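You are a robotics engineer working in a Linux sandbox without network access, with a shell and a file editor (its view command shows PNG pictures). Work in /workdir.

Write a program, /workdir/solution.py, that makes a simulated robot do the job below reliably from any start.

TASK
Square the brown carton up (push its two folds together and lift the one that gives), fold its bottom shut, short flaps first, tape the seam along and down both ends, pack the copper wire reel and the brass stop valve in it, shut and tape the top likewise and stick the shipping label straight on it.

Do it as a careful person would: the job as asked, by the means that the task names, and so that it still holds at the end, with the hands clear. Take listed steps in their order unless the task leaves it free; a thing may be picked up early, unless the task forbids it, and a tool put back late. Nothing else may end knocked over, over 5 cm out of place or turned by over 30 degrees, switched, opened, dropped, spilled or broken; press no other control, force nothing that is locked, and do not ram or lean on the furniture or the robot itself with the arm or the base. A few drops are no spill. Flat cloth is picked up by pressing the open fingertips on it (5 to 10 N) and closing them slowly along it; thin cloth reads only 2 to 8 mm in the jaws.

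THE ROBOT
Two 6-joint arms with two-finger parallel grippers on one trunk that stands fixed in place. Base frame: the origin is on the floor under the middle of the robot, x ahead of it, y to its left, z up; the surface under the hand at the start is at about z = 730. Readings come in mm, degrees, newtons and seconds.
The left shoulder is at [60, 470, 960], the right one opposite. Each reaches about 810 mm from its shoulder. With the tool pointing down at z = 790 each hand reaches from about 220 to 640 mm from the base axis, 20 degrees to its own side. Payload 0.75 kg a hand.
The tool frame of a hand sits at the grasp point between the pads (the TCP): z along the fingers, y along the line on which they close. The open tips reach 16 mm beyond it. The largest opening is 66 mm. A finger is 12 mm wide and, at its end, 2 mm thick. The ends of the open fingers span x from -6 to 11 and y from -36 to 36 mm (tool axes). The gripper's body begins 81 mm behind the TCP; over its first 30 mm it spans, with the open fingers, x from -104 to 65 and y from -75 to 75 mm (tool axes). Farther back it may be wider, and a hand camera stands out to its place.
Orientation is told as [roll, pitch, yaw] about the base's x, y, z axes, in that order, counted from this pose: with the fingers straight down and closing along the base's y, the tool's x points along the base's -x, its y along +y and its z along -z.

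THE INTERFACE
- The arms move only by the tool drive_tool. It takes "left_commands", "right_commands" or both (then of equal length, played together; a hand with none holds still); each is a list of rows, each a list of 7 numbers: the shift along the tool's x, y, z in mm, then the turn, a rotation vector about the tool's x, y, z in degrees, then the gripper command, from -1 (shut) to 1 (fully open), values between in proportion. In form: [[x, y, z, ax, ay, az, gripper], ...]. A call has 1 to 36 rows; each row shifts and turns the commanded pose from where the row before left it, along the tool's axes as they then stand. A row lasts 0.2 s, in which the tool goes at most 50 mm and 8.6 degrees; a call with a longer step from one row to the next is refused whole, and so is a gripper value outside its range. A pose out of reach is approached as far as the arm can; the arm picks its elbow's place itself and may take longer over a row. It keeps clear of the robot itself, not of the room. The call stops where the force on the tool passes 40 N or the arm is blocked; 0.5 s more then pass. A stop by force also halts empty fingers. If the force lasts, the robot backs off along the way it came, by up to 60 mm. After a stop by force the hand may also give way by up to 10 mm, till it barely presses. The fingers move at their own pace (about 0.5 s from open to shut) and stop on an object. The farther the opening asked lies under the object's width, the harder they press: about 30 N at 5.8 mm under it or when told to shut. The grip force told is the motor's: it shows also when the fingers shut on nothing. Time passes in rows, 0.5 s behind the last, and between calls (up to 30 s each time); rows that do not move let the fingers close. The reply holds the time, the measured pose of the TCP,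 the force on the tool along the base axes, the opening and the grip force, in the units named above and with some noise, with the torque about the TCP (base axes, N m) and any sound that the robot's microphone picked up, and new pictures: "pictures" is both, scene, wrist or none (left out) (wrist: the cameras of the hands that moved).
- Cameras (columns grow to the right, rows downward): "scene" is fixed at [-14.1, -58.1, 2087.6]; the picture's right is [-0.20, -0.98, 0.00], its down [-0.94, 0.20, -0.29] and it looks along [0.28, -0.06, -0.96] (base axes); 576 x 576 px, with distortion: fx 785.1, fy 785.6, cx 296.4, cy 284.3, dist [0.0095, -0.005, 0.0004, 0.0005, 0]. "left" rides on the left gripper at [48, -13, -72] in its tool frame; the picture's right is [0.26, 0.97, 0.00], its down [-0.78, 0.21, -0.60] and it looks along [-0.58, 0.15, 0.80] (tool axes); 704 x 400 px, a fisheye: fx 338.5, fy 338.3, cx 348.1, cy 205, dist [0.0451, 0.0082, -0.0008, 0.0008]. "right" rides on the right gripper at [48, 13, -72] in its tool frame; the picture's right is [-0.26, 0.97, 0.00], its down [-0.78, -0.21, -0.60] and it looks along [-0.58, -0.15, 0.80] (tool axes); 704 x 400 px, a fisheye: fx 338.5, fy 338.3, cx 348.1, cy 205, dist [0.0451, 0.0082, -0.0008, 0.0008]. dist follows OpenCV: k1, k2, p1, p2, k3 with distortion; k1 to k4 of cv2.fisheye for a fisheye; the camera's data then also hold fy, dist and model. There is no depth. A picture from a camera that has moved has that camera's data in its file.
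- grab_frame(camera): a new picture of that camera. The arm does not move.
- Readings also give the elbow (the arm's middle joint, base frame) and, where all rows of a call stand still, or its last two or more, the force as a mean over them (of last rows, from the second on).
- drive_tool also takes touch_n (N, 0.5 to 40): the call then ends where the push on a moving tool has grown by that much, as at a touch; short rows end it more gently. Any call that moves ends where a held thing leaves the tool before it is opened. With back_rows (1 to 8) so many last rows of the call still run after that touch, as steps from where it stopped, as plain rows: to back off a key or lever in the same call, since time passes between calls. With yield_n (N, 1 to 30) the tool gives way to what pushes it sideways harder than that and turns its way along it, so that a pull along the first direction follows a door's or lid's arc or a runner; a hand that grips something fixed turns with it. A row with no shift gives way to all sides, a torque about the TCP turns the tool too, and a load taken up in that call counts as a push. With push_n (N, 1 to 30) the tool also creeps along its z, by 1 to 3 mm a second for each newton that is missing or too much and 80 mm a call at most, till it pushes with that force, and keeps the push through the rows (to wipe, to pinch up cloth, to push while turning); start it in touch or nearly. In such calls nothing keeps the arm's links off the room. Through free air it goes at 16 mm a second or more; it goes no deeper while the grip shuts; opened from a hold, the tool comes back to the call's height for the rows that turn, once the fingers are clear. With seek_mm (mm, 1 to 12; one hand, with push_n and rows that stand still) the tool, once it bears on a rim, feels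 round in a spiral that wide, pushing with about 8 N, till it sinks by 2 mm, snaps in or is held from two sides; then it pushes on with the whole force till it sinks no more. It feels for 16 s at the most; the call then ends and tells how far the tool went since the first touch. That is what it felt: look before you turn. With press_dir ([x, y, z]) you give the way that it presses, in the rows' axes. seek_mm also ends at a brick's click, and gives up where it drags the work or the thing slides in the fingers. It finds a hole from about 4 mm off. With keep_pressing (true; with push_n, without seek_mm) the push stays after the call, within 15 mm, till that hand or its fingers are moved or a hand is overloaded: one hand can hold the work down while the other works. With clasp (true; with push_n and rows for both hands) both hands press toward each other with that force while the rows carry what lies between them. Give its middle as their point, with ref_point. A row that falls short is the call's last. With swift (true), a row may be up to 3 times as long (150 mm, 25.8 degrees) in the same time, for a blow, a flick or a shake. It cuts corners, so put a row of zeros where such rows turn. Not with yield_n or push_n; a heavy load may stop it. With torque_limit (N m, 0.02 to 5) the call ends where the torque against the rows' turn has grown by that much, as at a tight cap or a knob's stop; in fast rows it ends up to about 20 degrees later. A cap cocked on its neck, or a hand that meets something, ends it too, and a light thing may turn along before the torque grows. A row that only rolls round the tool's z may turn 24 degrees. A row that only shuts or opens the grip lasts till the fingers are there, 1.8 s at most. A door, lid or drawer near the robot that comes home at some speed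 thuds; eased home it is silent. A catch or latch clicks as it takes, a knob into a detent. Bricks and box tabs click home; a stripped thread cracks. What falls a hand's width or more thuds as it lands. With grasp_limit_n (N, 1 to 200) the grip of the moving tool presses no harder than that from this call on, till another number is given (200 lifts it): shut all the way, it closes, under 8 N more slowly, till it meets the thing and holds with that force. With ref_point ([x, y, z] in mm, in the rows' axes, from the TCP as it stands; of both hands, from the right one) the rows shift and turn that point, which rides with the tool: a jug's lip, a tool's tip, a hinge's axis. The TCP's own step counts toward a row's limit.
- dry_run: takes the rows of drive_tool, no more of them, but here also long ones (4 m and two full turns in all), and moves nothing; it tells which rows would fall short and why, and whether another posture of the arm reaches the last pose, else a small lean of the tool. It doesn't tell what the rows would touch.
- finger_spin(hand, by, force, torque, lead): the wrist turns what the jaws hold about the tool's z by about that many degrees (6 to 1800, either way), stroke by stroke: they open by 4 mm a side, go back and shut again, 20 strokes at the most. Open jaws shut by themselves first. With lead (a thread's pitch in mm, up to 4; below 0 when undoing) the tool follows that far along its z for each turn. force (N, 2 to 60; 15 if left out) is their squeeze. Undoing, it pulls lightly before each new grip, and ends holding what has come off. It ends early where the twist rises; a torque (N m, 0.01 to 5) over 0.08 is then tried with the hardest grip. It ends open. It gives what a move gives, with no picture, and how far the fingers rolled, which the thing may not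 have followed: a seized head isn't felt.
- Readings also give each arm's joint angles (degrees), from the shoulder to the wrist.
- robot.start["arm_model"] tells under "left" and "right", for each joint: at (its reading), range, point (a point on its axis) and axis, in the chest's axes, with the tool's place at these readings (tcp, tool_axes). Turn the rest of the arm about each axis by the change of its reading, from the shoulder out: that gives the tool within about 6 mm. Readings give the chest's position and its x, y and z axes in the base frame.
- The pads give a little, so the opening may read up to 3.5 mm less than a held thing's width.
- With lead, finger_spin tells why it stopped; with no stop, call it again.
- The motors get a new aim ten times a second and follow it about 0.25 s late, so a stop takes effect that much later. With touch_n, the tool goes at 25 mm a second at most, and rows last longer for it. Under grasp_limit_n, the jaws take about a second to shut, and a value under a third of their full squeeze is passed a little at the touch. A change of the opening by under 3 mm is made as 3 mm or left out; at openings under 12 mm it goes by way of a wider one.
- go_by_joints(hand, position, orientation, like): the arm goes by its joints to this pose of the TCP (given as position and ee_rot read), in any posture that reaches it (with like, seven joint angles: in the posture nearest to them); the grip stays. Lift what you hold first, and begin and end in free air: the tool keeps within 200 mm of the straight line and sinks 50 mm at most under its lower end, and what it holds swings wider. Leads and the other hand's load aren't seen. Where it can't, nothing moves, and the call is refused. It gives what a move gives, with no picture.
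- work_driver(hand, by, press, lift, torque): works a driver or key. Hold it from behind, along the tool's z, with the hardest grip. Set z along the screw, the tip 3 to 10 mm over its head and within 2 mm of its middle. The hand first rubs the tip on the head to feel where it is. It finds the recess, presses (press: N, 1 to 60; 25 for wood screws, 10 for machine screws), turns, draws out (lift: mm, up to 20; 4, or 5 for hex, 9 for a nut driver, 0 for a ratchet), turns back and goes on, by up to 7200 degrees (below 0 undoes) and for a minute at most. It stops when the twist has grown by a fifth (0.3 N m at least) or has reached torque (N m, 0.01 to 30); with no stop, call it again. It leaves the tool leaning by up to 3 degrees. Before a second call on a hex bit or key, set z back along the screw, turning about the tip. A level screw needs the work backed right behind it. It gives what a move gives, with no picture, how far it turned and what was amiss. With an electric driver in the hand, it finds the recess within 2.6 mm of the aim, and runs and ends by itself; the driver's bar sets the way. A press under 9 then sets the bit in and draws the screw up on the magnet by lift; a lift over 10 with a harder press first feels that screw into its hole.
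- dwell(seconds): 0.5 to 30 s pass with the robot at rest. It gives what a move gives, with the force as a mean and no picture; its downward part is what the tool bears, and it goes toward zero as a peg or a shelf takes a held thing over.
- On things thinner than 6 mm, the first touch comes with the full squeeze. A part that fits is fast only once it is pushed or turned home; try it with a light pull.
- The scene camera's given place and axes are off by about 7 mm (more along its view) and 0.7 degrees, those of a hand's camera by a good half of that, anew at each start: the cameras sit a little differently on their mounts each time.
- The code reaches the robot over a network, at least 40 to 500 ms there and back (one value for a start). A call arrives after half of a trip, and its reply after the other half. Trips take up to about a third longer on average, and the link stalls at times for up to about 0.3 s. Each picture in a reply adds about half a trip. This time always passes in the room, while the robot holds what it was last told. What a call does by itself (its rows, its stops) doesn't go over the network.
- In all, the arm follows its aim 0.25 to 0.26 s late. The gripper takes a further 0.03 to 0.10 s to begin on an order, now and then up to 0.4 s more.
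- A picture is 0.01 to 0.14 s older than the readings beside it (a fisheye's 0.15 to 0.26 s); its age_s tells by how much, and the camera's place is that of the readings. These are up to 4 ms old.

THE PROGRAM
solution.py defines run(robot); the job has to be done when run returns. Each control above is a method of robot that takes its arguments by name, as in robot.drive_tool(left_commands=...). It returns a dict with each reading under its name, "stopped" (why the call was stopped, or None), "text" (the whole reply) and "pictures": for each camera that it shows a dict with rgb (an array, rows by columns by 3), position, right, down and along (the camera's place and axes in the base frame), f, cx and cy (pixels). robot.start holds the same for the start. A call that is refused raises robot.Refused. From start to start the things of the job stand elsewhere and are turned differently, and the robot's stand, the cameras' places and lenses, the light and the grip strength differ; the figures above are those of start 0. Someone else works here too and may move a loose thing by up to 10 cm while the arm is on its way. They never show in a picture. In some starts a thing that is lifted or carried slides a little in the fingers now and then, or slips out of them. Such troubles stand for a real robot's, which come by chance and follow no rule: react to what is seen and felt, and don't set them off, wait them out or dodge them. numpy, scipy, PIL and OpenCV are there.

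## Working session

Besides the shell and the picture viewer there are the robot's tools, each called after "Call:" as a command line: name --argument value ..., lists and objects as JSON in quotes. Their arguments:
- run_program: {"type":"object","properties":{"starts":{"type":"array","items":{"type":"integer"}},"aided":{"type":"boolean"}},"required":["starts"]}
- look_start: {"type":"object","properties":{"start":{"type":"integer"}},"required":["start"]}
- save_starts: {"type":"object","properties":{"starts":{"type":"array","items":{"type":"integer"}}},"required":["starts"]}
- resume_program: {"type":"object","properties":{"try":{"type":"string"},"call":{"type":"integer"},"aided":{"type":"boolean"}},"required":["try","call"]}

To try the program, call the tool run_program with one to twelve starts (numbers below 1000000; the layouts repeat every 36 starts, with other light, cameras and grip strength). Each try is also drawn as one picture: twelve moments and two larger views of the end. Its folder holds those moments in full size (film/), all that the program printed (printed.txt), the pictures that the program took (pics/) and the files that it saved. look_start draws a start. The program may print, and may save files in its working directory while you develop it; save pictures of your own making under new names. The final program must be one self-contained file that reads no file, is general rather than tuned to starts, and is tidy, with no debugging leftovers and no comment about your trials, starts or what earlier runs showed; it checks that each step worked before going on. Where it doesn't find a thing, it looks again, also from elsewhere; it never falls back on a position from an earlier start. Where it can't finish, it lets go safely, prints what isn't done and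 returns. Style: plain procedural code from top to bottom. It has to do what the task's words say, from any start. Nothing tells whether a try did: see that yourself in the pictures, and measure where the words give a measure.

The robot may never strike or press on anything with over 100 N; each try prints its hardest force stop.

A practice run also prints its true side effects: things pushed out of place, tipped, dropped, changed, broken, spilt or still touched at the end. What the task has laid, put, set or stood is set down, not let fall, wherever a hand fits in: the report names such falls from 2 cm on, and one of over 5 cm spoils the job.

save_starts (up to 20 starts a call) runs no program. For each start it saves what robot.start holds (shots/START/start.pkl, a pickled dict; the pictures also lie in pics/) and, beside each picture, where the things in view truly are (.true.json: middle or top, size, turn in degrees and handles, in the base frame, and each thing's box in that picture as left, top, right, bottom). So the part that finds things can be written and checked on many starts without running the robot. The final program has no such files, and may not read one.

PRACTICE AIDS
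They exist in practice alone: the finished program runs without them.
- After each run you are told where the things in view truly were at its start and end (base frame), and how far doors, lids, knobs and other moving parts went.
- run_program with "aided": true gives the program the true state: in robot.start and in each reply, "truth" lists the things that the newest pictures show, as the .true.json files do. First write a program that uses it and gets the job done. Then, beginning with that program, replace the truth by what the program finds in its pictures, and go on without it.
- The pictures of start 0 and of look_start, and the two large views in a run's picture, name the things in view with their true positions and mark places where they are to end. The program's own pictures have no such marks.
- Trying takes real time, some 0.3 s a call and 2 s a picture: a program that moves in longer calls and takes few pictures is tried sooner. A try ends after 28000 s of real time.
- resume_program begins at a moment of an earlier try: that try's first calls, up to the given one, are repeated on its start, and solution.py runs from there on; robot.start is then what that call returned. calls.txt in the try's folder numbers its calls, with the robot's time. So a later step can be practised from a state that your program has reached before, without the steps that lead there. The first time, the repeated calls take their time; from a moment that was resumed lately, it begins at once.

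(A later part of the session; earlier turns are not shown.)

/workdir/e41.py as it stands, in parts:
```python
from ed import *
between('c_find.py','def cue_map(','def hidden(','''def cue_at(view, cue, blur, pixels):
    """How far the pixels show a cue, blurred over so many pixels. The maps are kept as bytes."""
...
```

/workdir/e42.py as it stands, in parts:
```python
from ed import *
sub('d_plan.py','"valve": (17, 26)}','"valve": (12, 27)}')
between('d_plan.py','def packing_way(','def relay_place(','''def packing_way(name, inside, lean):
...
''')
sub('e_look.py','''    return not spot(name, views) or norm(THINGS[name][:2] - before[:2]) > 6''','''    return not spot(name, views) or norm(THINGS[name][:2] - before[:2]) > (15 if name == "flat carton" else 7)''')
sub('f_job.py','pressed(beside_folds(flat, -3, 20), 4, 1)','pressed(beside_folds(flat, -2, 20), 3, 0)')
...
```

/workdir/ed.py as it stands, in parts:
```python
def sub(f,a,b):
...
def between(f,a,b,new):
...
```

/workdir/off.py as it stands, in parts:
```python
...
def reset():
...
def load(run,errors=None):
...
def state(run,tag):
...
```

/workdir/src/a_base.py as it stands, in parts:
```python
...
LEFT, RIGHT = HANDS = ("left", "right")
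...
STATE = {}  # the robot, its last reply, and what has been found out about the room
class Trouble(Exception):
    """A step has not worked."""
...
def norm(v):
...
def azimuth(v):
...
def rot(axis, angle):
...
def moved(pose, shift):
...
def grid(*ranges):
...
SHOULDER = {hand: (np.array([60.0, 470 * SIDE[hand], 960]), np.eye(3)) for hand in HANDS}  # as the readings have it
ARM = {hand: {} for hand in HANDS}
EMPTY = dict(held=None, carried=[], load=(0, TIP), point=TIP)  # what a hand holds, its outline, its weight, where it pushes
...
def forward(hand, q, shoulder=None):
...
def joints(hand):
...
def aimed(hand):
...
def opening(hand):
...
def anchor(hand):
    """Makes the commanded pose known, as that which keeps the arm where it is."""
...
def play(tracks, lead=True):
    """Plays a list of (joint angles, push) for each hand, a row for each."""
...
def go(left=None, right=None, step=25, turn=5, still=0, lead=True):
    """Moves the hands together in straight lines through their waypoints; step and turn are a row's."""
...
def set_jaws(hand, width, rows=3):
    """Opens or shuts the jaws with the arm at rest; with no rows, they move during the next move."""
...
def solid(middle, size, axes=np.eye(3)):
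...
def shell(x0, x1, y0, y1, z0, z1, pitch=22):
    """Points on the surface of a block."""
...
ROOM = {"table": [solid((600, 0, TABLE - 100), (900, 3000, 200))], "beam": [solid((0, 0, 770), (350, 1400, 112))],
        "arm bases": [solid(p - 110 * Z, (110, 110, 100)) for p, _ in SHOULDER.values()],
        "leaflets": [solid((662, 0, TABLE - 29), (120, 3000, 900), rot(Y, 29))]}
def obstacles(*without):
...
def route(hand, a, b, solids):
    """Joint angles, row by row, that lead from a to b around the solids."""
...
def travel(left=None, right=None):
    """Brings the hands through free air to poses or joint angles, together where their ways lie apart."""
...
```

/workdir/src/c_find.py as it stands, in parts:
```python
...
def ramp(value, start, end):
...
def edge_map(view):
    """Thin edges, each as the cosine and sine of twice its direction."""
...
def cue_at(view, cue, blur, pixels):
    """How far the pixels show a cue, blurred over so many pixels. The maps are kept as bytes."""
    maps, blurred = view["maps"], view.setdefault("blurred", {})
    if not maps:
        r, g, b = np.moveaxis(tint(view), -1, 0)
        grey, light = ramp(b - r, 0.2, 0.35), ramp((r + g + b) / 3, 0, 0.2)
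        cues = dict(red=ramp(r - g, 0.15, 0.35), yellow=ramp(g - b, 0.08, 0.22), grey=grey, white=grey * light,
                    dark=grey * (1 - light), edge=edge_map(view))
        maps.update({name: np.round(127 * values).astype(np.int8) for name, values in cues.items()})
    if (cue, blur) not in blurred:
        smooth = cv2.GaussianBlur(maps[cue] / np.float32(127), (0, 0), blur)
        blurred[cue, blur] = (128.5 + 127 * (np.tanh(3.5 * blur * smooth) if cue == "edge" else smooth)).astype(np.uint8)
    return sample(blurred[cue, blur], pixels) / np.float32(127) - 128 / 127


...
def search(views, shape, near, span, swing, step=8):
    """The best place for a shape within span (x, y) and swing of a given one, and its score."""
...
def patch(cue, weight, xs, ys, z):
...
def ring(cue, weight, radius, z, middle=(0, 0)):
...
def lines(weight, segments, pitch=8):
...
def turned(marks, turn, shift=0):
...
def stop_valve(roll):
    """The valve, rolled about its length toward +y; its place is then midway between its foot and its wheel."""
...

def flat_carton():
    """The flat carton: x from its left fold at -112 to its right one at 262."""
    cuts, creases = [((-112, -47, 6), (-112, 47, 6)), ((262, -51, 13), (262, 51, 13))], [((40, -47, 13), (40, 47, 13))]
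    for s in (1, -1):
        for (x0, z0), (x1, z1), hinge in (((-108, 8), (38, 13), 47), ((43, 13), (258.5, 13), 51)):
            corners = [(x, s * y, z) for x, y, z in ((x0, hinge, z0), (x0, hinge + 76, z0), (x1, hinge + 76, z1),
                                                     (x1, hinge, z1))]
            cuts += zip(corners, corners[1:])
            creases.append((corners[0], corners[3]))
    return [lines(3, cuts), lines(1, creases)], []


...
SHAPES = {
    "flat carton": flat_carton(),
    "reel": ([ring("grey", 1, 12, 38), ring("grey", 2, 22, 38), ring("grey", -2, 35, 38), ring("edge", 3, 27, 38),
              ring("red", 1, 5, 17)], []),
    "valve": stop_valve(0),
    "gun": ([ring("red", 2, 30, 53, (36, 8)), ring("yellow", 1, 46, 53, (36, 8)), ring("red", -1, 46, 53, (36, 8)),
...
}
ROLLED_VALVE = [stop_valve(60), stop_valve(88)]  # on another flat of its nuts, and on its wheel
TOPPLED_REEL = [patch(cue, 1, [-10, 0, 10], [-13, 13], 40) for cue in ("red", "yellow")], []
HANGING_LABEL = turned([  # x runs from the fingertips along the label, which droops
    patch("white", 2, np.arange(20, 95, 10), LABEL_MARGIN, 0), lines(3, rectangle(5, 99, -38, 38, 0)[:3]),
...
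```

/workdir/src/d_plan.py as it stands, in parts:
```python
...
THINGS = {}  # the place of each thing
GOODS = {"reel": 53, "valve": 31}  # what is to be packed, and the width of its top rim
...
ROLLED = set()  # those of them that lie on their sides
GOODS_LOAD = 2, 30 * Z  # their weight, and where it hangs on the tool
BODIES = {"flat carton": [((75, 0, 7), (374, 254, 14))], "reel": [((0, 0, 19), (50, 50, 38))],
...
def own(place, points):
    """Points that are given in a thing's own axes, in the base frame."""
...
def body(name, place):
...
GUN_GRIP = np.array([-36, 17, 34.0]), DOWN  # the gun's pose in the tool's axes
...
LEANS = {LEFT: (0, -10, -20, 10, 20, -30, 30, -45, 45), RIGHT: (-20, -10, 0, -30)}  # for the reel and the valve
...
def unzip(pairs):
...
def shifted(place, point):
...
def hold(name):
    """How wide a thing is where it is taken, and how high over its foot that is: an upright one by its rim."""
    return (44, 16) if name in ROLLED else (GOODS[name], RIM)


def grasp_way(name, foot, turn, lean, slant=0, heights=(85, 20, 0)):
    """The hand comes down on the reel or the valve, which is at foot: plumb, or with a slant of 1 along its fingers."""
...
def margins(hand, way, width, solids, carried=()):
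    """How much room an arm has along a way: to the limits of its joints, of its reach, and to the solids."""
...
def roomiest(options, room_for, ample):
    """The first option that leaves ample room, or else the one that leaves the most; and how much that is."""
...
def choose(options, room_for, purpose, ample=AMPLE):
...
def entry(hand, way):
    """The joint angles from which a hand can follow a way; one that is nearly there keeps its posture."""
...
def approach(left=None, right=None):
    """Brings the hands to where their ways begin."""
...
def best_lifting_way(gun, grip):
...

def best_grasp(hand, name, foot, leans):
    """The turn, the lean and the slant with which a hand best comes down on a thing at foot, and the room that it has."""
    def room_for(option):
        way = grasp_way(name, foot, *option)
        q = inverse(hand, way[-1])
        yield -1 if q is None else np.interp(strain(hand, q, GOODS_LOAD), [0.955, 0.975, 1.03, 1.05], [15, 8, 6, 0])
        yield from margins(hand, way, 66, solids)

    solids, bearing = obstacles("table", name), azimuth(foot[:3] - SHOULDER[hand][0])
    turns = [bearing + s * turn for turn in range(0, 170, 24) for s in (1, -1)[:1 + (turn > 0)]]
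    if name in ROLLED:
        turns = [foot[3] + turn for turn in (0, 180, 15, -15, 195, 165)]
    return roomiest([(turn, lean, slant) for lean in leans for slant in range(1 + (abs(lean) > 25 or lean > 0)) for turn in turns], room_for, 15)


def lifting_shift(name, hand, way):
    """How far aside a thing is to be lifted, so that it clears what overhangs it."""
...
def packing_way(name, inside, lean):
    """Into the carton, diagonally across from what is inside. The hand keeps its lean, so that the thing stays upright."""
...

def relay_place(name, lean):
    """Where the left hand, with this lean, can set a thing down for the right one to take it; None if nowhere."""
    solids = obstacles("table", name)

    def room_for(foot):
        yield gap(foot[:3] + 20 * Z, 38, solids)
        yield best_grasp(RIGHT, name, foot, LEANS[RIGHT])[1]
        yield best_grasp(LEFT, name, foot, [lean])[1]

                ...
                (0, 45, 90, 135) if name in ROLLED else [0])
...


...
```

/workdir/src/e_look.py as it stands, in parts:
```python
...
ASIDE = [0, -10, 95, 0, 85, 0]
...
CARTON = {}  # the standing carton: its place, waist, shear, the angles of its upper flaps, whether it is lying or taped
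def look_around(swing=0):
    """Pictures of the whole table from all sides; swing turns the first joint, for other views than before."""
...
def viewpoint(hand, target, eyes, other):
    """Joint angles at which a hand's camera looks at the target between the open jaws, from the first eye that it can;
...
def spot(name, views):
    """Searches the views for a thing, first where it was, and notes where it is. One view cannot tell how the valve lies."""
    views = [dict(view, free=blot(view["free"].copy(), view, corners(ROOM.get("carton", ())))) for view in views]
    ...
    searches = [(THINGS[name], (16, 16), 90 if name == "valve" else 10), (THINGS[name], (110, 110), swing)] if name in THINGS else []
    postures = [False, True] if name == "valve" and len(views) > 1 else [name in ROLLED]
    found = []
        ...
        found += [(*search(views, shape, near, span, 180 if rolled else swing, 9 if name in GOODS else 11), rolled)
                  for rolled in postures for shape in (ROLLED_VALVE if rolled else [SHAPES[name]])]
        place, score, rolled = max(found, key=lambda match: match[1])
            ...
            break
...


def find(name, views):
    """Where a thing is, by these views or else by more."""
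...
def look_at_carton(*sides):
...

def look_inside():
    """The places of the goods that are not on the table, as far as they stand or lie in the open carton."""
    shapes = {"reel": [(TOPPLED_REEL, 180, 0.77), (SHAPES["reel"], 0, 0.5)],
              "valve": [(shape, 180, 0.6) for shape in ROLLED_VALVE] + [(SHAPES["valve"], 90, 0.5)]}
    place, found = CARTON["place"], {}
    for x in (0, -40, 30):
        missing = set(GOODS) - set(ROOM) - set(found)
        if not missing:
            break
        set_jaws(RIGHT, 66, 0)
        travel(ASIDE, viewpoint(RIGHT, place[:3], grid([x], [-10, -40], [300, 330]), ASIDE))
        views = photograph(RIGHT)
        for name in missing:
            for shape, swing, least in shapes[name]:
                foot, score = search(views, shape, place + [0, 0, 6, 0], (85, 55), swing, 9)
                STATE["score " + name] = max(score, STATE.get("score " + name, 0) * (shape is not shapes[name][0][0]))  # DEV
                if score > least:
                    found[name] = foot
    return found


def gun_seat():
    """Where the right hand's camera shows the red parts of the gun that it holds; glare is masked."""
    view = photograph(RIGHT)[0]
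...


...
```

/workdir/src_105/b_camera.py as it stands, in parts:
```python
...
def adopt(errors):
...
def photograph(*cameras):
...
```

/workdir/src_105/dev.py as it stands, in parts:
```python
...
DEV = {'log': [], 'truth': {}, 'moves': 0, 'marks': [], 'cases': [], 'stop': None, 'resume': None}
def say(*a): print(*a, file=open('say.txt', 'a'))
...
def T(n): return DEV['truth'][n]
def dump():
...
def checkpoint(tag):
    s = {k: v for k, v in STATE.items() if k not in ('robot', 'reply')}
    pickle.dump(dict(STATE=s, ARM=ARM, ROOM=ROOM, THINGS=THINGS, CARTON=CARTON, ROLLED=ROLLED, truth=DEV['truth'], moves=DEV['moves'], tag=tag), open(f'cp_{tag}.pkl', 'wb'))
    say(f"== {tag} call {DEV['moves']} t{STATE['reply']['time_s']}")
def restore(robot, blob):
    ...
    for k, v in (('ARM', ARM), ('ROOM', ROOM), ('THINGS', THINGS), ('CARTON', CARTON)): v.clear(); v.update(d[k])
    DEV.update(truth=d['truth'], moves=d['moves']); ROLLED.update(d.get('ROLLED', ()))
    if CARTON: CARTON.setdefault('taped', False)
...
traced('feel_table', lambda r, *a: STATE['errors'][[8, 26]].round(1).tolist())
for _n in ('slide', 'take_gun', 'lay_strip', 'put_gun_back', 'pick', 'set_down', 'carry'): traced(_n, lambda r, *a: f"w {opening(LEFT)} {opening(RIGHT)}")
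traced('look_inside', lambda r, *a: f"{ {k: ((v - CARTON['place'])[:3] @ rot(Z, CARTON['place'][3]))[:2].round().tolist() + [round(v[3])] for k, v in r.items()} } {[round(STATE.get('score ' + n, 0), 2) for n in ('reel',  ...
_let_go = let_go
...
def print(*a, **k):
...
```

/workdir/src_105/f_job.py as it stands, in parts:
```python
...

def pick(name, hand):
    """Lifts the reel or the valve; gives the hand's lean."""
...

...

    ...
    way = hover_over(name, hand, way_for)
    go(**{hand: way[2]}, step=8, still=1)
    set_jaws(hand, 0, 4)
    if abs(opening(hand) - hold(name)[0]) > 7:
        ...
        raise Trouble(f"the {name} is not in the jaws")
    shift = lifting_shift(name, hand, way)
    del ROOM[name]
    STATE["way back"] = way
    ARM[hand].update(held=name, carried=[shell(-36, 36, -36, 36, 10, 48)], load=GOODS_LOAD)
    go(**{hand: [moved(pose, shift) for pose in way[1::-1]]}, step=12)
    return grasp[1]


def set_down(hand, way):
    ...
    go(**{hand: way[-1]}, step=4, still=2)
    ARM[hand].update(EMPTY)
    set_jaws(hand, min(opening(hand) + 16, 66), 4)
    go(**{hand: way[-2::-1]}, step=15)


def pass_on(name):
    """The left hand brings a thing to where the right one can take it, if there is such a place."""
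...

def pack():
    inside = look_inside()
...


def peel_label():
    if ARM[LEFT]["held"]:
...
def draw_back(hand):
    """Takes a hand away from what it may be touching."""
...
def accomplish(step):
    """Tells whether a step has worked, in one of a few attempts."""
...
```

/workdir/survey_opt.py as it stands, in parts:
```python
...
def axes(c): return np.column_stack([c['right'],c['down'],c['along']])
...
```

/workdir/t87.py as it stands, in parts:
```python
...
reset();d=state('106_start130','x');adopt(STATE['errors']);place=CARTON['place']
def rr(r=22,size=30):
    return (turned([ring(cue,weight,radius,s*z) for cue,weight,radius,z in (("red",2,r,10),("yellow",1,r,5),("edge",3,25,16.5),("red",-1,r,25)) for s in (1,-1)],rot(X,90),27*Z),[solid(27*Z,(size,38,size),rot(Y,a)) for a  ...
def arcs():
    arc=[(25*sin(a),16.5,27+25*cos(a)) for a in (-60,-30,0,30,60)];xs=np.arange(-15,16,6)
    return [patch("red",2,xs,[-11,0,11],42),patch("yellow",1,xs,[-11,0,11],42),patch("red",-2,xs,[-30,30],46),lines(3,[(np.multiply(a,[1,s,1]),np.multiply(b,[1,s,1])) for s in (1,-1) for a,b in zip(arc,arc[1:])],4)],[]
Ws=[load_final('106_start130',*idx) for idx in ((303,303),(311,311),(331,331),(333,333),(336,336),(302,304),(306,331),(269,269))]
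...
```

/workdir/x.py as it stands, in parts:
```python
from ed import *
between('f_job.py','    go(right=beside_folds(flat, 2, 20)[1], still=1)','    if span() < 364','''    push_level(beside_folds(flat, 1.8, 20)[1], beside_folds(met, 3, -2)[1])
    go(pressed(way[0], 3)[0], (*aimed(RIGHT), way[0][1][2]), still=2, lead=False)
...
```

```bash
cd /workdir && cat > /tmp/e4.py <<'EOF'
from ed import *
sub('c_find.py','''        grey, light = ramp(b - r, 0.2, 0.35), ramp((r + g + b) / 3, 0, 0.2)
        cues = dict(red=ramp(r - g, 0.15, 0.35), yellow=ramp(g - b, 0.08, 0.22), grey=grey, white=grey * light,
                    dark=grey * (1 - light), edge=edge_map(view))
''','''        red, yellow = ramp(r - g, 0.15, 0.35), ramp(g - b, 0.08, 0.22)
        grey, light = ramp(b - r, 0.2, 0.35), ramp((r + g + b) / 3, 0, 0.2)
        cues = dict(red=red, yellow=yellow, copper=red * yellow, grey=grey, white=grey * light, dark=grey * (1 - light),
                    edge=edge_map(view))
''')
EOF
PYTHONPATH=. python3 /tmp/e4.py; python3 - <<'EOF'
s=open('t87.py').read()
s=s.replace('(("red",2,r,10),("yellow",1,r,5),("edge",3,25,16.5),("red",-1,r,25))','(("copper",2,r,11),("copper",1,r,4),("edge",2,25,16.5),("red",-1,r,25))').replace('def rr(r=22,size=30)','def rr(r=20,size=27)')
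s=s.replace('patch("red",2,xs,[-11,0,11],42),patch("yellow",1,xs,[-11,0,11],42),','patch("copper",3,xs,[-11,0,11],40),').replace('lines(3,','lines(2,')
open('t87.py','w').write(s)
EOF
export OMP_NUM_THREADS=1 OPENBLAS_NUM_THREADS=1; time python3 t87.py
```

```text
rr
   [-19.4 -30. ] 7 0.54 [0.6, 0.72, 0.75, 0.73, 0.33, 0.38, 0.0, 0.09]
   [-20.5 -29.4] 5 0.53 [0.56, 0.7, 0.7, 0.7, 0.28, 0.46, 0.0, 0.16]
   [-20.  -30.5] 5 0.58 [0.77, 0.69, 0.77, 0.77, 0.38, 0.34, 0.09, 0.0]
   [-17.7 -30.2] 4 0.57 [0.72, 0.72, 0.72, 0.72, 0.29, 0.38, 0.0, 0.0]
   [-18.8 -29.5] 7 0.55 [0.65, 0.72, 0.73, 0.72, 0.4, 0.3, 0.0, 0.08]
   [-19.4 -30. ] 7 0.54 [0.71, 0.44, 0.82, 0.7, 0.45, 0.46, 0.15, 0.04]
   [-19.4 -30. ] 5 0.41 [0.47, 0.39, 0.59, 0.58, 0.28, 0.38, 0.1, 0.06]
   [13.1 35.6] 84 0.25 [0.19, 0.1, 0.15, 0.18, 0.54, 0.23, 0.0, 0.0]
  table (array([313.1, 426.2, 730. , -91.6]), np.float64(0.13613991123968167)) 17.903067588806152 (array([327.2, 286.7, 730. , -72. ]), np.float64(0.12761773258250578))
arcs
   [-22.8 -30.3] 9 0.63 [0.62, 0.0, 0.64]
   [-21.  -29.3] 6 0.65 [0.63, 0.0, 0.66]
   [-16.1 -30.9] 7 0.74 [0.81, 0.0, 0.63]
   [-20.6 -30.5] 6 0.65 [0.67, 0.0, 0.61]
   [-25.6 -30.6] 9 0.65 [0.64, 0.0, 0.65]
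   [-18.8 -30.1] 7 0.59 [0.58, 0.01, 0.63]
   [-17.1 -30.2] 6 0.49 [0.47, 0.0, 0.52]
   [12.2 32.3] 87 0.32 [0.23, 0.0, 0.46]
  table (array([256.3, -42.9, 730. , -78.7]), np.float64(0.1916267509401442)) 8.432572364807129 (array([350.8, 287.2, 730. ,  94.9]), np.float64(0.10174263637469365))
real	0m43.152s
user	0m42.137s
sys	0m1.472s
```

```bash
cd /workdir && cat > /tmp/e5.py <<'EOF'
from ed import *
sub('c_find.py','''def flat_carton():''','''def rolled_reel():
    """The reel on its side, with its axis along y."""
    rings = ("copper", 3, 19, 11), ("copper", 2, 19, 4), ("edge", 2, 25, 16.5), ("red", -1, 19, 25)
    return (turned([ring(cue, weight, radius, s * z) for cue, weight, radius, z in rings for s in (1, -1)], rot(X, 90), 27 * Z),
            [solid(27 * Z, (26, 38, 26), rot(Y, angle)) for angle in (0, 45)])


def flat_carton():''')
between('c_find.py','ROLLED_VALVE = [','HANGING_LABEL','''ROLLED_SHAPES = {"reel": [rolled_reel()], "valve": [stop_valve(60), stop_valve(88)]}  # on a flat of its nuts, or on its wheel
''')
sub('e_look.py','''One view cannot tell how the valve lies."""''','''One view cannot tell how it lies."""''')
sub('e_look.py','''if name == "valve" and len(views) > 1 else''','''if name in GOODS and len(views) > 1 else''')
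sub('e_look.py','''(ROLLED_VALVE if rolled else [SHAPES[name]])''','''(ROLLED_SHAPES[name] if rolled else [SHAPES[name]])''')
between('e_look.py','def look_inside():','def gun_seat','''def look_inside():
    """The places of the goods that are not on the table, as far as they stand or lie in the open carton."""
    postures = {"reel": [(SHAPES["reel"], 0, 0.5), (*ROLLED_SHAPES["reel"], 90, 0.42)],
                "valve": [(SHAPES["valve"], 90, 0.5)] + [(shape, 180, 0.6) for shape in ROLLED_SHAPES["valve"]]}
    place, found = CARTON["place"], {}
    for x in (0, -40, 30):
        missing = set(GOODS) - set(ROOM) - set(found)
        if not missing:
            break
        set_jaws(RIGHT, 66, 0)
        travel(ASIDE, viewpoint(RIGHT, place[:3], grid([x], [-10, -40], [300, 330]), ASIDE))
        views = photograph(RIGHT)
        for name in missing:
            feet, scores = unzip([search(views, shape, place + [0, 0, 6, 0], (85, 55), swing, 9) for shape, swing, _ in postures[name]])
            spare = np.subtract(scores, [least for _, _, least in postures[name]])
            STATE["score " + name] = np.round(scores, 2).tolist()  # DEV
            if spare.max() > 0:
                found[name] = feet[spare.argmax()]
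                (ROLLED.add if spare.argmax() else ROLLED.discard)(name)
    return found


''')
sub('dev.py',"[round(STATE.get('score ' + n, 0), 2) for n in ('reel', 'valve')]","[STATE.get('score ' + n, 0) for n in ('reel', 'valve')]")
sub('dev.py',"for _n in ('slide',","for _n in ('take_up', 'slide',")
sub('dev.py',"ROLLED=ROLLED,","ROLLED=ROLLED, FALLEN=FALLEN,")
sub('dev.py',"ROLLED.update(d.get('ROLLED', ()))","ROLLED.update(d.get('ROLLED', ())); FALLEN.update(d.get('FALLEN', ()))")
sub('d_plan.py','''GOODS_LOAD =''','''FALLEN = {}  # those that have slipped out of a hand, and how many tries are left to take them up in the carton
GOODS_LOAD =''')
sub('d_plan.py','''    return (44, 16) if name in ROLLED''','''    return (44, {"reel": 27, "valve": 16}[name]) if name in ROLLED''')
sub('d_plan.py','''def best_grasp(hand, name, foot, leans):''','''def grasp_turns(hand, name, foot):
    if name in ROLLED:
        return [foot[3] + turn + off for off in (0, 15, -15) for turn in (0, 180, 90, 270)[:4 if name == "reel" else 2]]
    return [azimuth(foot[:3] - SHOULDER[hand][0]) + s * turn for turn in range(0, 170, 24) for s in (1, -1)[:1 + (turn > 0)]]


def best_grasp(hand, name, foot, leans):''')
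between('d_plan.py','''    solids, bearing = obstacles("table", name), azimuth''','    return roomiest([(turn, lean, slant)','''    solids, turns = obstacles("table", name), grasp_turns(hand, name, foot)
''')
sub('d_plan.py','''def relay_place(''','''def retrieving_way(name, foot, others):
    """The way down to a thing that has fallen into the carton, and the hand's lean. Walls and flaps give a little."""
    solids = [(middle - 40 * axes[:, 0], axes, half + 30 * X) for k, (middle, axes, half) in enumerate(ROOM["carton"]) if k % 3 < 2]
    solids += [(middle, axes, half - 8) for other, place in others.items() for middle, axes, half in body(other, place)]
    options = [(grasp_way(name, foot, turn, lean, 1, (180, 100, 60, 25, 0)), lean)
               for lean in (0, -12, 12, -24, 24, -36, 36) for turn in grasp_turns(RIGHT, name, foot)]
    return choose(options, lambda option: margins(RIGHT, option[0], 66, solids), f"to take the {name} up again", 16)


def relay_place(''')
sub('f_job.py','''def pick(name, hand):''','''def grip(name, hand, way):
    """Shuts the jaws on the reel or the valve at the end of a way."""
    go(**{hand: way[-1]}, step=8, still=1)
    set_jaws(hand, 0, 4)
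    if abs(opening(hand) - hold(name)[0]) > 10:
        set_jaws(hand, 66)
        raise Trouble(f"the {name} is not in the jaws")
    STATE["way back"] = way
    ARM[hand].update(held=name, carried=[shell(-36, 36, -36, 36, 10, 48)], load=GOODS_LOAD)


def pick(name, hand):''')
between('f_job.py','''    go(**{hand: way[2]}, step=8, still=1)
    set_jaws(hand, 0, 4)''','''    go(**{hand: [moved(pose, shift) for pose in way[1::-1]]}''','''    shift = lifting_shift(name, hand, way)
    grip(name, hand, way)
    del ROOM[name]
''')
between('f_job.py','def pack():','def peel_label','''def fetch(name):
    """Brings a thing from the table into the right hand; gives the hand's lean."""
    if name not in ROOM:
        find(name, look_around())
    if best_grasp(RIGHT, name, THINGS[name], LEANS[RIGHT])[1] < 10:
        pass_on(name)
    return pick(name, RIGHT)


def take_up(name, foot, others):
    """Lifts a thing that has fallen into the carton, so that it can be set down properly; gives the hand's lean."""
    FALLEN[name] -= 1
    way, lean = retrieving_way(name, foot, others)
    approach(right=way)
    go(right=way[1:-1], step=12)
    grip(name, RIGHT, way)
    go(right=way[-2::-1], step=12)
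    return lean


def pack():
    inside = look_inside()
    for name in sorted(GOODS, key=lambda name: (name not in inside, norm(THINGS[name][:3] - SHOULDER[RIGHT][0]))):
        if name in inside and not FALLEN.get(name):
            continue
        lean = take_up(name, inside.pop(name), inside) if name in inside else fetch(name)
        FALLEN[name] = 0
        set_down(RIGHT, packing_way(name, inside, lean))
        inside = look_inside()
        if name not in inside:
            raise Trouble(f"the {name} is not in the carton")
    look_at_carton()


''')
sub('f_job.py','''            ARM[hand].update(EMPTY)
        draw_back(hand)''','''            ARM[hand].update(EMPTY)
            FALLEN[name] = 2
        draw_back(hand)''')
EOF
PYTHONPATH=. python3 /tmp/e5.py; cat > t88.py <<'EOF'
exec(open('off.py').read());exec(open('fin.py').read())
reset();d=state('106_start130','x');adopt(STATE['errors']);place=CARTON['place']
for h in HANDS: ARM[h].update(aim=np.array(ASIDE,float),lead=np.zeros(6),push=np.zeros(3))
for n in ('flat carton','valve','reel'): del ROOM[n]
gun=THINGS['gun'];ROOM["unknown"] = [solid(own(gun, [0, -400, 22]), (900, 600, 44), rot(Z, gun[3]))]
STATE.update(step=6,sounds='');STATE.pop('reply',None)
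pickle.dump(dict(STATE=STATE,ARM=ARM,ROOM=ROOM,THINGS=THINGS,CARTON=CARTON,ROLLED=set(),FALLEN={'reel':2},truth={},moves=268,tag='y'),open('runs/106_start130/cp_y.pkl','wb'))
EOF
python3 t88.py; cat > /tmp/x1.py <<'EOF'
def exp(first):
    for h in HANDS: anchor(h)
    say(accomplish(pack)); checkpoint(7)
EOF
python3 mk.py 106_start130 y /tmp/x1.py
```

```text
resume runs/106_start130 call 268
```

Call:
resume_program --try "runs/106_start130" --call 268 --aided true

```text
start 130: the program ran to its end; ended at 767 s after 20 calls; force stops 0; side effects: carton bobbin was dropped, not set down; copper wire reel was let fall 19 cm into its place; picture: runs/107_start130/film.png
truly, at the start (base frame, mm): brown carton middle [396.0, -64.0, 732.0], turned -78.0 degrees; copper wire reel middle [315.0, 284.0, 749.0], turned -141.0 degrees; brown carton inside top [352.0, -73.0, 808.0], turned -78.0 degrees; brass stop valve middle [343.0, 160.0, 750.0], turned -111.0 degrees; shipping label middle [483.0, 259.0, 805.0], turned -100.0 degrees; label feeder middle [508.0, 254.0, 767.0], turned -100.0 degrees; brown carton left bottom flap middle [305.0, -48.0, 738.0], turned to 0.0 degrees (shut 90.0, open 0.0); brown carton front bottom flap middle [309.0, -83.0, 732.0], turned to 0.0 degrees (shut 90.0, open 0.0); brown carton left wall middle [388.0, -30.0, 738.0], turned to 2.0 degrees (shut 90.0, open 0.0); terminal cover middle [481.0, 386.0, 751.0], turned -90.0 degrees; terminal block middle [357.0, 383.0, 748.0], turned -90.0 degrees; shaft cap middle [419.0, 425.0, 746.0], turned -90.0 degrees; speed knob middle [543.0, 370.0, 748.0], turned -90.0 degrees; capacitor middle [543.0, 425.0, 766.0], turned -90.0 degrees; brown carton back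 bottom flap middle [340.0, -229.0, 741.0], turned to 0.0 degrees (shut 90.0, open 0.0); brown carton left top flap middle [471.0, -12.0, 738.0], turned to 0.0 degrees (shut 90.0, open 0.0)
truly, at the end (base frame, mm): brown carton middle [393.0, -64.0, 785.0], turned 6.0 degrees; copper wire reel middle [382.0, -182.0, 760.0], turned -176.0 degrees; brown carton inside top [400.0, -140.0, 739.0], turned 6.0 degrees; brass stop valve middle [411.0, -110.0, 756.0], turned -88.0 degrees; shipping label middle [483.0, 259.0, 805.0], turned -100.0 degrees; brown carton front top flap middle [391.0, -49.0, 870.0], turned to -25.4 degrees (shut 90.0, open 0.0); brown carton left top flap middle [287.0, -153.0, 868.0], turned to 0.0 degrees (shut 90.0, open 0.0); brown carton back top flap middle [406.0, -235.0, 867.0], turned to -26.3 degrees (shut 90.0, open 0.0); brown carton right top flap middle [510.0, -131.0, 868.0], turned to 0.3 degrees (shut 90.0, open 0.0); brown carton back wall middle [404.0, -217.0, 782.0], turned to 88.9 degrees (shut 90.0, open 0.0); brown carton left wall middle [287.0, -152.0, 783.0], turned to 91.1 degrees (shut 90.0, open 0.0); brown carton front bottom flap middle [396.0, -102.0, 734.0], turned to 90.3 degrees (shut 90.0, open 0.0); brown carton left bottom flap middle [325.0, -148.0, 737.0], turned to 90.0 degrees (shut 90.0, open 0.0); brown carton right wall middle [510.0, -130.0, 783.0], turned to 91.1 degrees (shut 90.0, open 0.0); brown carton back bottom flap middle [401.0, -179.0, 732.0], turned to 89.2 degrees (shut 90.0, open 0.0); brown carton right bottom flap middle [472.0, -132.0, 737.0], turned to 90.0 degrees (shut 90.0, open 0.0)
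truly, parts that move: brown carton left bottom flap turns from 90 (shut) to 0 (open) degrees: 0 at the start, 0 to 152.3 on the way, 90 at the end; brown carton front bottom flap turns from 90 (shut) to 0 (open) degrees: 0 at the start, -1.5 to 90.5 on the way, 90.3 at the end; brown carton left wall turns from 90 (shut) to 0 (open) degrees: 2 at the start, 2 to 135 on the way, 91.1 at the end; brown carton back bottom flap turns from 90 (shut) to 0 (open) degrees: 0 at the start, 0 to 90.8 on the way, 89.2 at the end; brown carton left top flap turns from 90 (shut) to 0 (open) degrees: 0 at the start, 0 to 0 on the way, 0 at the end; brown carton back wall turns from 90 (shut) to 0 (open) degrees: 178 at the start, 45 to 178 on the way, 88.9 at the end; brown carton back top flap turns from 90 (shut) to 0 (open) degrees: 0 at the start, -53.2 to 6.1 on the way, -26.3 at the end; brown carton front top flap turns from 90 (shut) to 0 (open) degrees: 0 at the start, -51.2 to 2.1 on the way, -25.4 at the end
```

```bash
cd /workdir; cat runs/107*/say.txt | cut -c1-260
```

```text
   look_inside #272 {'reel': [-17.0, -31.0, 11], 'valve': [13.0, 31.0, -83]} [[0.29, 0.61], [0.83, 0.51, 0.52]] true [([385.0, -174.0, 760.0], 90), ([411.0, -111.0, 756.0], 1)]
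   take_up #277 w 65.8 53.0
   set_down #282 w 65.8 66.0
   look_inside #284 {'reel': [-21.0, -38.0, 2], 'valve': [12.0, 32.0, 101]} [[0.33, 0.6], [0.84, 0.47, 0.49]] true [([382.0, -182.0, 760.0], 90), ([411.0, -110.0, 756.0], 1)]
   seen True [404.8, -141.8] yaw 4.7 sh 0 fl [ -3.  -4. -25. -27.] sc 0.31 err [6.3, -1.2, -1.3] true sh -2 [  0.   0. -25. -26.] z54
True
== 7 call 288 t766.8
ERR KeyboardInterrupt() []
== err call 288 t766.8
```

```bash
cd /workdir && cat > /tmp/x2.py <<'EOF'
def exp(first):
    def show(tag):
        photograph(RIGHT, 'scene'); p, ax = forward(RIGHT, joints(RIGHT)); t = T('copper wire reel')
        say(tag, STATE['reply']['time_s'], 'tcp', p, 'z', (100 * ax[:, 2]), 'reel', t['centre'], t['tilt'], 'in tool', ((t['centre'] - p) @ ax * 10), 'w', opening(RIGHT), STATE['reply']['right_gripper_force'])
    ARM[RIGHT].update(jaws=0, held='reel', carried=[shell(-36, 36, -36, 36, 10, 48)], load=GOODS_LOAD)
    show('resumed')
    for h in HANDS: anchor(h)
    ax = aimed(RIGHT)[1]; lean = -round(np.degrees(np.arccos(-ax[2, 2])) / 10) * 10; say('lean', lean)
    way = packing_way('reel', {'valve': shifted(CARTON['place'], [12, 31, 6])}, lean)
    rows = route(RIGHT, ARM[RIGHT]['aim'], entry(RIGHT, way), obstacles()); say(len(rows))
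    for k in range(0, len(rows), 5):
        play({RIGHT: [(q, np.zeros(3)) for q in rows[k:k + 5]]}); show(k)
EOF
python3 mk.py 106_start130 y /tmp/x2.py
```

```text
resume runs/106_start130 call 268
```

Call:
resume_program --try "runs/106_start130" --call 262 --aided true

```text
start 130: the program ran to its end; ended at 714 s after 22 calls; force stops 0; side effects: carton bobbin was dropped, not set down; copper wire reel was let fall 19 cm into its place; picture: runs/108_start130/film.png
truly, at the start (base frame, mm): brown carton middle [396.0, -64.0, 732.0], turned -78.0 degrees; copper wire reel middle [315.0, 284.0, 749.0], turned -141.0 degrees; brown carton inside top [352.0, -73.0, 808.0], turned -78.0 degrees; brass stop valve middle [343.0, 160.0, 750.0], turned -111.0 degrees; shipping label middle [483.0, 259.0, 805.0], turned -100.0 degrees; label feeder middle [508.0, 254.0, 767.0], turned -100.0 degrees; brown carton left bottom flap middle [305.0, -48.0, 738.0], turned to 0.0 degrees (shut 90.0, open 0.0); brown carton front bottom flap middle [309.0, -83.0, 732.0], turned to 0.0 degrees (shut 90.0, open 0.0); brown carton left wall middle [388.0, -30.0, 738.0], turned to 2.0 degrees (shut 90.0, open 0.0); terminal cover middle [481.0, 386.0, 751.0], turned -90.0 degrees; terminal block middle [357.0, 383.0, 748.0], turned -90.0 degrees; shaft cap middle [419.0, 425.0, 746.0], turned -90.0 degrees; speed knob middle [543.0, 370.0, 748.0], turned -90.0 degrees; capacitor middle [543.0, 425.0, 766.0], turned -90.0 degrees; brown carton back bottom flap middle [340.0, -229.0, 741.0], turned to 0.0 degrees (shut 90.0, open 0.0); brown carton left top flap middle [471.0, -12.0, 738.0], turned to 0.0 degrees (shut 90.0, open 0.0)
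truly, at the end (base frame, mm): brown carton middle [393.0, -61.0, 782.0], turned 5.0 degrees; copper wire reel middle [385.0, -158.0, 761.0], turned -175.0 degrees; brown carton inside top [400.0, -139.0, 740.0], turned 5.0 degrees; brass stop valve middle [411.0, -101.0, 755.0], turned -96.0 degrees; shipping label middle [483.0, 259.0, 805.0], turned -100.0 degrees; brown carton back top flap middle [405.0, -229.0, 872.0], turned to -26.2 degrees (shut 90.0, open 0.0); brown carton left top flap middle [287.0, -146.0, 869.0], turned to 0.0 degrees (shut 90.0, open 0.0); brown carton front top flap middle [391.0, -43.0, 867.0], turned to -25.4 degrees (shut 90.0, open 0.0); brown carton right top flap middle [509.0, -125.0, 869.0], turned to 0.3 degrees (shut 90.0, open 0.0); brown carton back wall middle [404.0, -215.0, 786.0], turned to 88.9 degrees (shut 90.0, open 0.0); brown carton left wall middle [287.0, -149.0, 784.0], turned to 91.1 degrees (shut 90.0, open 0.0); brown carton right wall middle [510.0, -128.0, 784.0], turned to 91.1 degrees (shut 90.0, open 0.0); brown carton back bottom flap middle [400.0, -178.0, 734.0], turned to 88.4 degrees (shut 90.0, open 0.0); brown carton left bottom flap middle [325.0, -147.0, 738.0], turned to 90.0 degrees (shut 90.0, open 0.0); brown carton front bottom flap middle [396.0, -101.0, 733.0], turned to 90.3 degrees (shut 90.0, open 0.0); brown carton right bottom flap middle [472.0, -132.0, 738.0], turned to 90.0 degrees (shut 90.0, open 0.0)
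truly, parts that move: brown carton left bottom flap turns from 90 (shut) to 0 (open) degrees: 0 at the start, 0 to 152.3 on the way, 90 at the end; brown carton front bottom flap turns from 90 (shut) to 0 (open) degrees: 0 at the start, -1.5 to 90.5 on the way, 90.3 at the end; brown carton left wall turns from 90 (shut) to 0 (open) degrees: 2 at the start, 2 to 135 on the way, 91.1 at the end; brown carton back bottom flap turns from 90 (shut) to 0 (open) degrees: 0 at the start, 0 to 90.8 on the way, 88.4 at the end; brown carton left top flap turns from 90 (shut) to 0 (open) degrees: 0 at the start, 0 to 0 on the way, 0 at the end; brown carton back wall turns from 90 (shut) to 0 (open) degrees: 178 at the start, 45 to 178 on the way, 88.9 at the end; brown carton back top flap turns from 90 (shut) to 0 (open) degrees: 0 at the start, -53.2 to 6.1 on the way, -26.2 at the end; brown carton front top flap turns from 90 (shut) to 0 (open) degrees: 0 at the start, -51.2 to 2.1 on the way, -25.4 at the end
```

```bash
cd /workdir; cat runs/108*/say.txt | cut -c1-260
```

```text
resumed 698.8 tcp [316.  63. 866.] z [  1.  34. -94.] reel [312.0, 66.0, 831.0] 0 in tool [ 93.  38. 341.] w 53.3 31.2
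lean -20
34
0 703.2 tcp [ 318.    4. 1013.] z [  1.  31. -95.] reel [315.0, 6.0, 978.0] 2 in tool [ 93.  18. 343.] w 53.3 30.5
5 705.0 tcp [ 334.  -27. 1004.] z [  2.  21. -98.] reel [327.0, -27.0, 969.0] 12 in tool [106.  10. 345.] w 53.3 31.4
10 706.9 tcp [349. -59. 995.] z [   2.    9. -100.] reel [340.0, -59.0, 960.0] 18 in tool [ 99.  -1. 345.] w 53.3 30.8
15 708.8 tcp [361. -91. 989.] z [   1.   -3. -100.] reel [352.0, -91.0, 953.0] 19 in tool [ 97. -14. 358.] w 53.3 30.9
20 710.7 tcp [ 372. -124.  985.] z [ -1. -15. -99.] reel [364.0, -124.0, 950.0] 16 in tool [ 91. -18. 353.] w 53.3 30.9
!! moved #288 brass stop valve [411.0, -111.0, 754.0] -88.0 -> [411.0, -101.0, 755.0] -96.0 tilt 2 hand 234
   #288 t712.9 stopped in row 5 (right hand): the held thing left the tool; the commanded pose is now the measured one 
ERR Trouble('a move was cut short (stopped in row 5 (right hand): the held thing left the tool; the commanded pose is now the measured one)') [('exp', 2275), ('play', 258)]
== err call 290 t714.4
```

```bash
cd /workdir && ls runs/108_start130/pics | grep right.png | tail -8 | tr '\n' ' '; python3 - <<'EOF'
import cv2,numpy as np,glob
fs=sorted(glob.glob('/workdir/runs/108_start130/pics/*_right.png'))[-6:]
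a=[cv2.resize(cv2.imread(f)[20:290,200:520],None,fx=1.4,fy=1.4,interpolation=cv2.INTER_CUBIC) for f in fs]
cv2.imwrite('/workdir/v/m.png',np.vstack([np.hstack(a[:3]),np.hstack(a[3:])]))
EOF
grep -h feel_table runs/10[1-5]*/say.txt | awk '{print $3,$4}' | tr '\n' ' '
```

```text
299_right.png 304_right.png 307_right.png 310_right.png 313_right.png 316_right.png [-2.8, -2.3] [-2.5, -2.7] [-0.3, -0.4] [-3.4, -2.2] [1.2, 0.9] [-1.1, -0.9] [-1.7, -0.0] [1.5, 0.6] [0.2, 1.6] [-1.9, -2.2] [-2.4, -0.6] [0.6, 1.7] [-3.2, -2.2] [-0.5, 0.2] [-1.9, -2.7] [-2.6, -0.3] [-5.7, -2.9] [-2.4, -1.7] [-1.1, 0.4] [-2.6, -0.6] [-3.0, -1.1] [-0.4, 0.2] [-1.9, -0.7] [-1.8, -0.5] [-2.8, -2.0] [-0.2, 1.7] [-0.9, -1.5] fingers did [-2.2, -0.9] [-1.9, -0.6] [-0.3, -1.4] [0.4, 1.3] [0.7, 0.2] [-0.7, -0.3] [-1.8, -0.9] [-1.8, 0.4] [-5.4, -3.1] [-1.0, -0.5] [-2.4, -1.9] [-2.7, -0.6] [-0.8, 0.1] [-0.4, 1.1] [-1.7, 0.2] [0.9, 0.3] [0.9, 0.8] [-0.8, -0.0] [-0.8, 1.0] [-1.2, -2.0] [-0.7, 0.8] 
```

View /workdir/v/m.png

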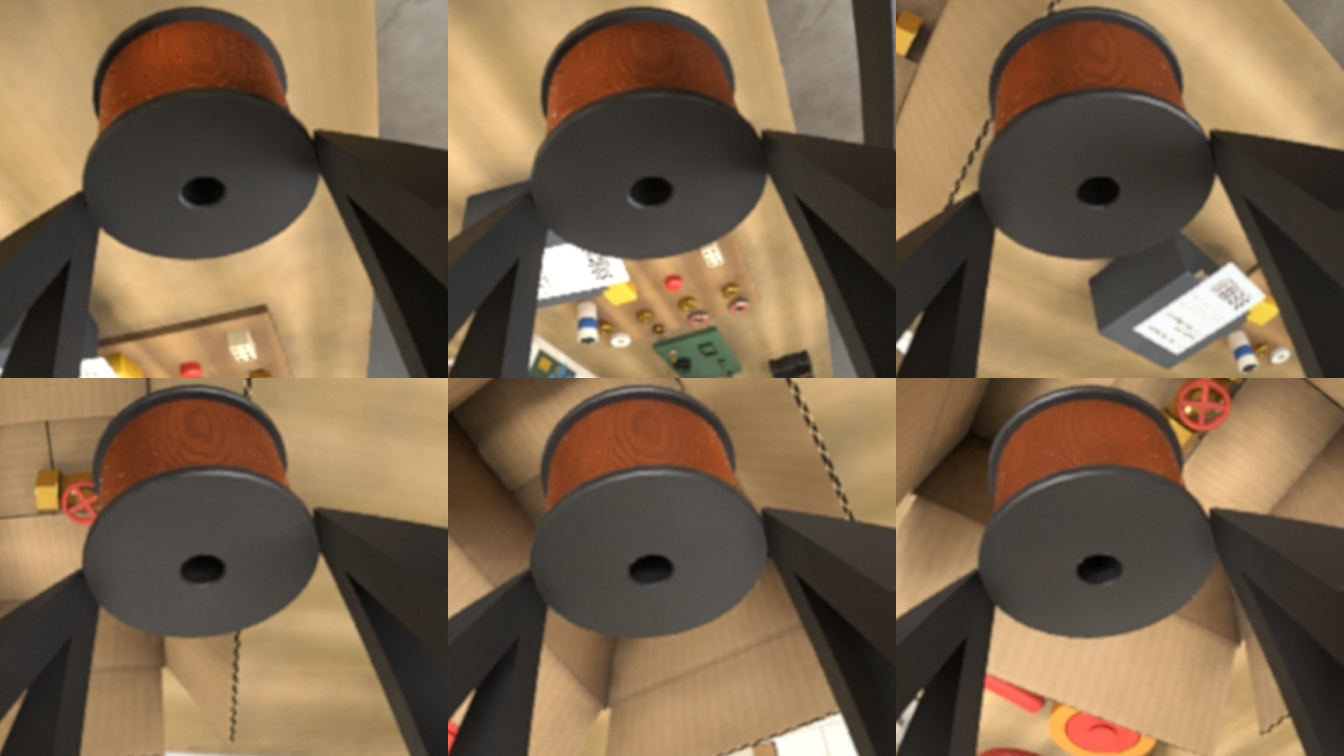

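```bash
cd /workdir && cat > t89.py <<'EOF'
exec(open('off.py').read())
N={'reel':'copper wire reel','valve':'brass stop valve'};rows=[]
for run in sorted(glob.glob('runs/10[1235]_*')):
    L=pickle.load(open(run+'/log.pkl','rb'))['log'];cur={}
    for i,r in enumerate(L):
        if 'right_position' not in r or r['errors'] is None: continue
        for h in HANDS:
            n=r['arm'][h].get('held') if i+1<len(L) else None
            nxt=L[i+1]['arm'][h].get('held') if i+1<len(L) else None
            n=n if n in N else nxt if nxt in N else None
            if n is None:
                if h in cur: rows.append(cur.pop(h))
                continue
            t=[t for t in r.get('truth') or [] if t['name']==N[n]]
            if not t: continue
            adopt(r['errors']);STATE['reply']=r;p,ax=forward(h,joints(h));t=t[0]
            d=16-((np.array(t['centre'])+(18.5 if n=='reel' else 17.5)*Z-p)@ax)[2]
            aim=forward(h,r['arm'][h]['aim'])[0]
            cur.setdefault(h,[run[5:],h[0],n,round(np.degrees(np.arccos(-ax[2,2]))),round(float((p-aim)[2]),1),r[h+'_gripper_width'],[]])[-1].append(round(d))
for n in N:
    for h in 'lr':
        R=[r for r in rows if r[2]==n and r[1]==h];print(n,h,len(R),'depth',np.percentile([r[-1][0] for r in R],[0,10,50,90,100]),'above aim',np.percentile([r[4] for r in R],[0,10,50,90,100]))
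for r in sorted(rows,key=lambda r:r[-1][0])[:14]: print(r)
print('lost');[print(r) for r in rows if min(r[-1])<-6]
EOF
export OMP_NUM_THREADS=1 OPENBLAS_NUM_THREADS=1; python3 t89.py
```

```text
reel l 41 depth [ 5.  6.  7.  9. 10.] above aim [-2.3 -1.7 -0.4  0.8  2.1]
reel r 47 depth [ 3.   4.6  7.   9.  12. ] above aim [-4.  -2.8 -0.9  1.1  3.1]
valve l 46 depth [ 1.  7.  8. 10. 11.] above aim [-3.1 -1.8 -0.6  0.6  2.6]
valve r 46 depth [ 5.   5.5  7.   9.5 11. ] above aim [-4.  -1.6 -0.2  1.   1.4]
['105_start78', 'l', 'valve', 45, 2.6, 31.3, [1, 2, 2, 0, 0, 3]]
['102_start27', 'r', 'reel', 30, -2.3, 53.5, [3, 4, 8, 8, 8]]
['105_start78', 'r', 'reel', 20, 1.3, 53.0, [3, 3, 5, 5, 5]]
['101_start18', 'r', 'reel', 20, 2.3, 52.6, [4, 4, 3, 3, 3]]
['102_start12', 'r', 'reel', 30, -2.1, 52.6, [4, 4, 6, 7, 7]]
['102_start26', 'r', 'reel', 10, 3.1, 52.8, [4, 4, 3, 4, 4]]
['101_start10', 'r', 'reel', 20, 1.1, 52.9, [5, 5, 7, 7, 7]]
['101_start11', 'l', 'valve', 20, -1.3, 30.9, [5, 6, 7, 8, 7]]
['101_start19', 'r', 'valve', 30, -0.2, 30.7, [5, 6, 8, 8, 8]]
['102_start20', 'r', 'valve', 30, 0.8, 30.8, [5, 5, 6, 4, 5]]
['102_start23', 'r', 'valve', 30, 1.0, 31.1, [5, 5, 4, 4, 4]]
['102_start27', 'r', 'valve', 20, 1.2, 31.4, [5, 5, 6, 5, 5]]
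['103_start23', 'r', 'valve', 30, 0.5, 31.1, [5, 6, 5, 5, 5]]
['103_start34', 'r', 'reel', 30, 3.0, 52.9, [5, 4, 6, 6, 6]]
lost
['101_start10', 'r', 'valve', 30, 0.7, 30.8, [8, -33, -33, -32, -33]]
['101_start16', 'r', 'valve', 20, -4.0, 30.8, [10, -42, -42, -42, -43]]
['102_start10', 'r', 'reel', 30, -2.2, 52.9, [12, -65, -64, -65, -65]]
['105_start100', 'l', 'reel', 0, -0.9, 52.8, [8, 8, -80, -80, -80]]
```

```bash
cd /workdir && cat > /tmp/e6.py <<'EOF'
from ed import *
between('d_plan.py','GOODS = {','PACKED =','''GOODS = {"reel": ((53, 31.5), (44, 27)), "valve": ((31, 35), (44, 16))}  # how wide and how high they are taken: upright, rolled
RIM = 37.5  # how high their top rims are
''')
between('d_plan.py','def hold(name):','def grasp_way','''def hold(name):
    return GOODS[name][name in ROLLED]


''')
EOF
PYTHONPATH=. python3 /tmp/e6.py; grep -n "GOODS\[" src/*.py; sed -n 34,48p runs/105_start84/say.txt | cut -c1-330; cat > t90.py <<'EOF'
exec(open('off.py').read())
reset();d=state('105_start84','t2');adopt(STATE['errors']);print(THINGS['gun'],ARM[RIGHT]['aim'],ARM[RIGHT]['held'])
ROOM['gun']=body('gun',THINGS['gun'])
way=best_lifting_way(THINGS['gun'],GUN_GRIP);print(STATE['margin'])
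for run,m in postures(RIGHT,[moved(way[0],90*Z),moved(way[0],35*Z)]+way): print(m);print(np.array(run).round())
EOF
python3 t90.py
```

```text
src/d_plan.py:259:    return GOODS[name][name in ROLLED]
   gun_seat #133 1.00
   #134 t389.1 stopped in row 24 (right hand): the held thing left the tool; the commanded pose is now the measured one 
!! a move was cut short (stopped in row 24 (right hand): the held thing left the tool; the commanded pose is now  [('tape_seam', 1855), ('take_gun', 1783), ('go', 287)]
== t1 call 136 t391.2
   seen True [399.8, -32.7] yaw -2.5 sh 0 fl [90. 90. 55. 55.] sc 0.44 err [-3.7, -0.2, -0.5] true sh -1 [89. 87. 54. 54.] z126
   spot gun [ 562. -262.  -63.] err [-3.8, -2.0, -0.4] sc 0.87
   spot label [ 476.  285. -121.] err [-2.6, -1.2, -0.1] sc 0.90
   spot reel [314. 344. -12.] err [-2.3, 0.5, 68.0] sc 0.76
   spot valve [309. 241.  37.] err [-2.4, 0.1, 4.9] sc 0.79
   work_place #172 [400. -35.  -5.] m11
   seen held True [-0.3, -6.0, 0.5] sc 0.47 err [-4.0, -0.2, -0.0]
   spot gun [ 565. -262.  -64.] err [-1.4, -2.4, -1.0] sc 0.76
   spot gun [ 565. -262.  -64.] err [-1.4, -1.7, -0.9] sc 0.75
   gun_seat #188 0.93
!! the right hand cannot reach [ 547. -199.  837.] [('tape_seam', 1855), ('take_gun', 1783), ('go', 284)]
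[ 564.6 -261.7  730.   -63.9] [26.7 49.8 69.7 -0.2 60.9 90.6] gun
7.636598234488908
48.80566923992952
[[ 27.  42.  66.  -0.  72.  91.]
 [ 27.  46.  69.  -0.  65.  91.]
 [ 27.  50.  70.  -0.  61.  91.]
 [ 25.  45.  75.   6.  55.  89.]
 [ 28.  44.  76.  -2.  44. 124.]
 [ 29.  30. 102. -33.  12. 158.]
 [ 33.  27. 118.  41. -27.  93.]
 [ 38.  31. 124.  40. -57. 108.]
 [ 43.  39. 122.  48. -77. 113.]
 [ 43.  35. 123.  49. -75. 111.]
 [ 43.  16. 124.  54. -63.  96.]]
-1016.4840801021533
[[  27.   42.   66.  180.  -72.  -89.]
 [  27.   46.   69.  180.  -65.  -89.]
 [  27.   50.   70.  180.  -61.  -89.]
 [  25.   45.   75. -174.  -55.  -91.]
 [  28.   44.   76.  178.  -44.  -56.]
 [  29.   30.  102.  147.  -12.  -22.]
 [  33.   27.  118.   41.  -27.   93.]
 [  38.   31.  124.   40.  -57.  108.]
 [  43.   39.  122.   48.  -77.  113.]
 [  43.   35.  123.   49.  -75.  111.]
 [  43.   16.  124.   54.  -63.   96.]]
```

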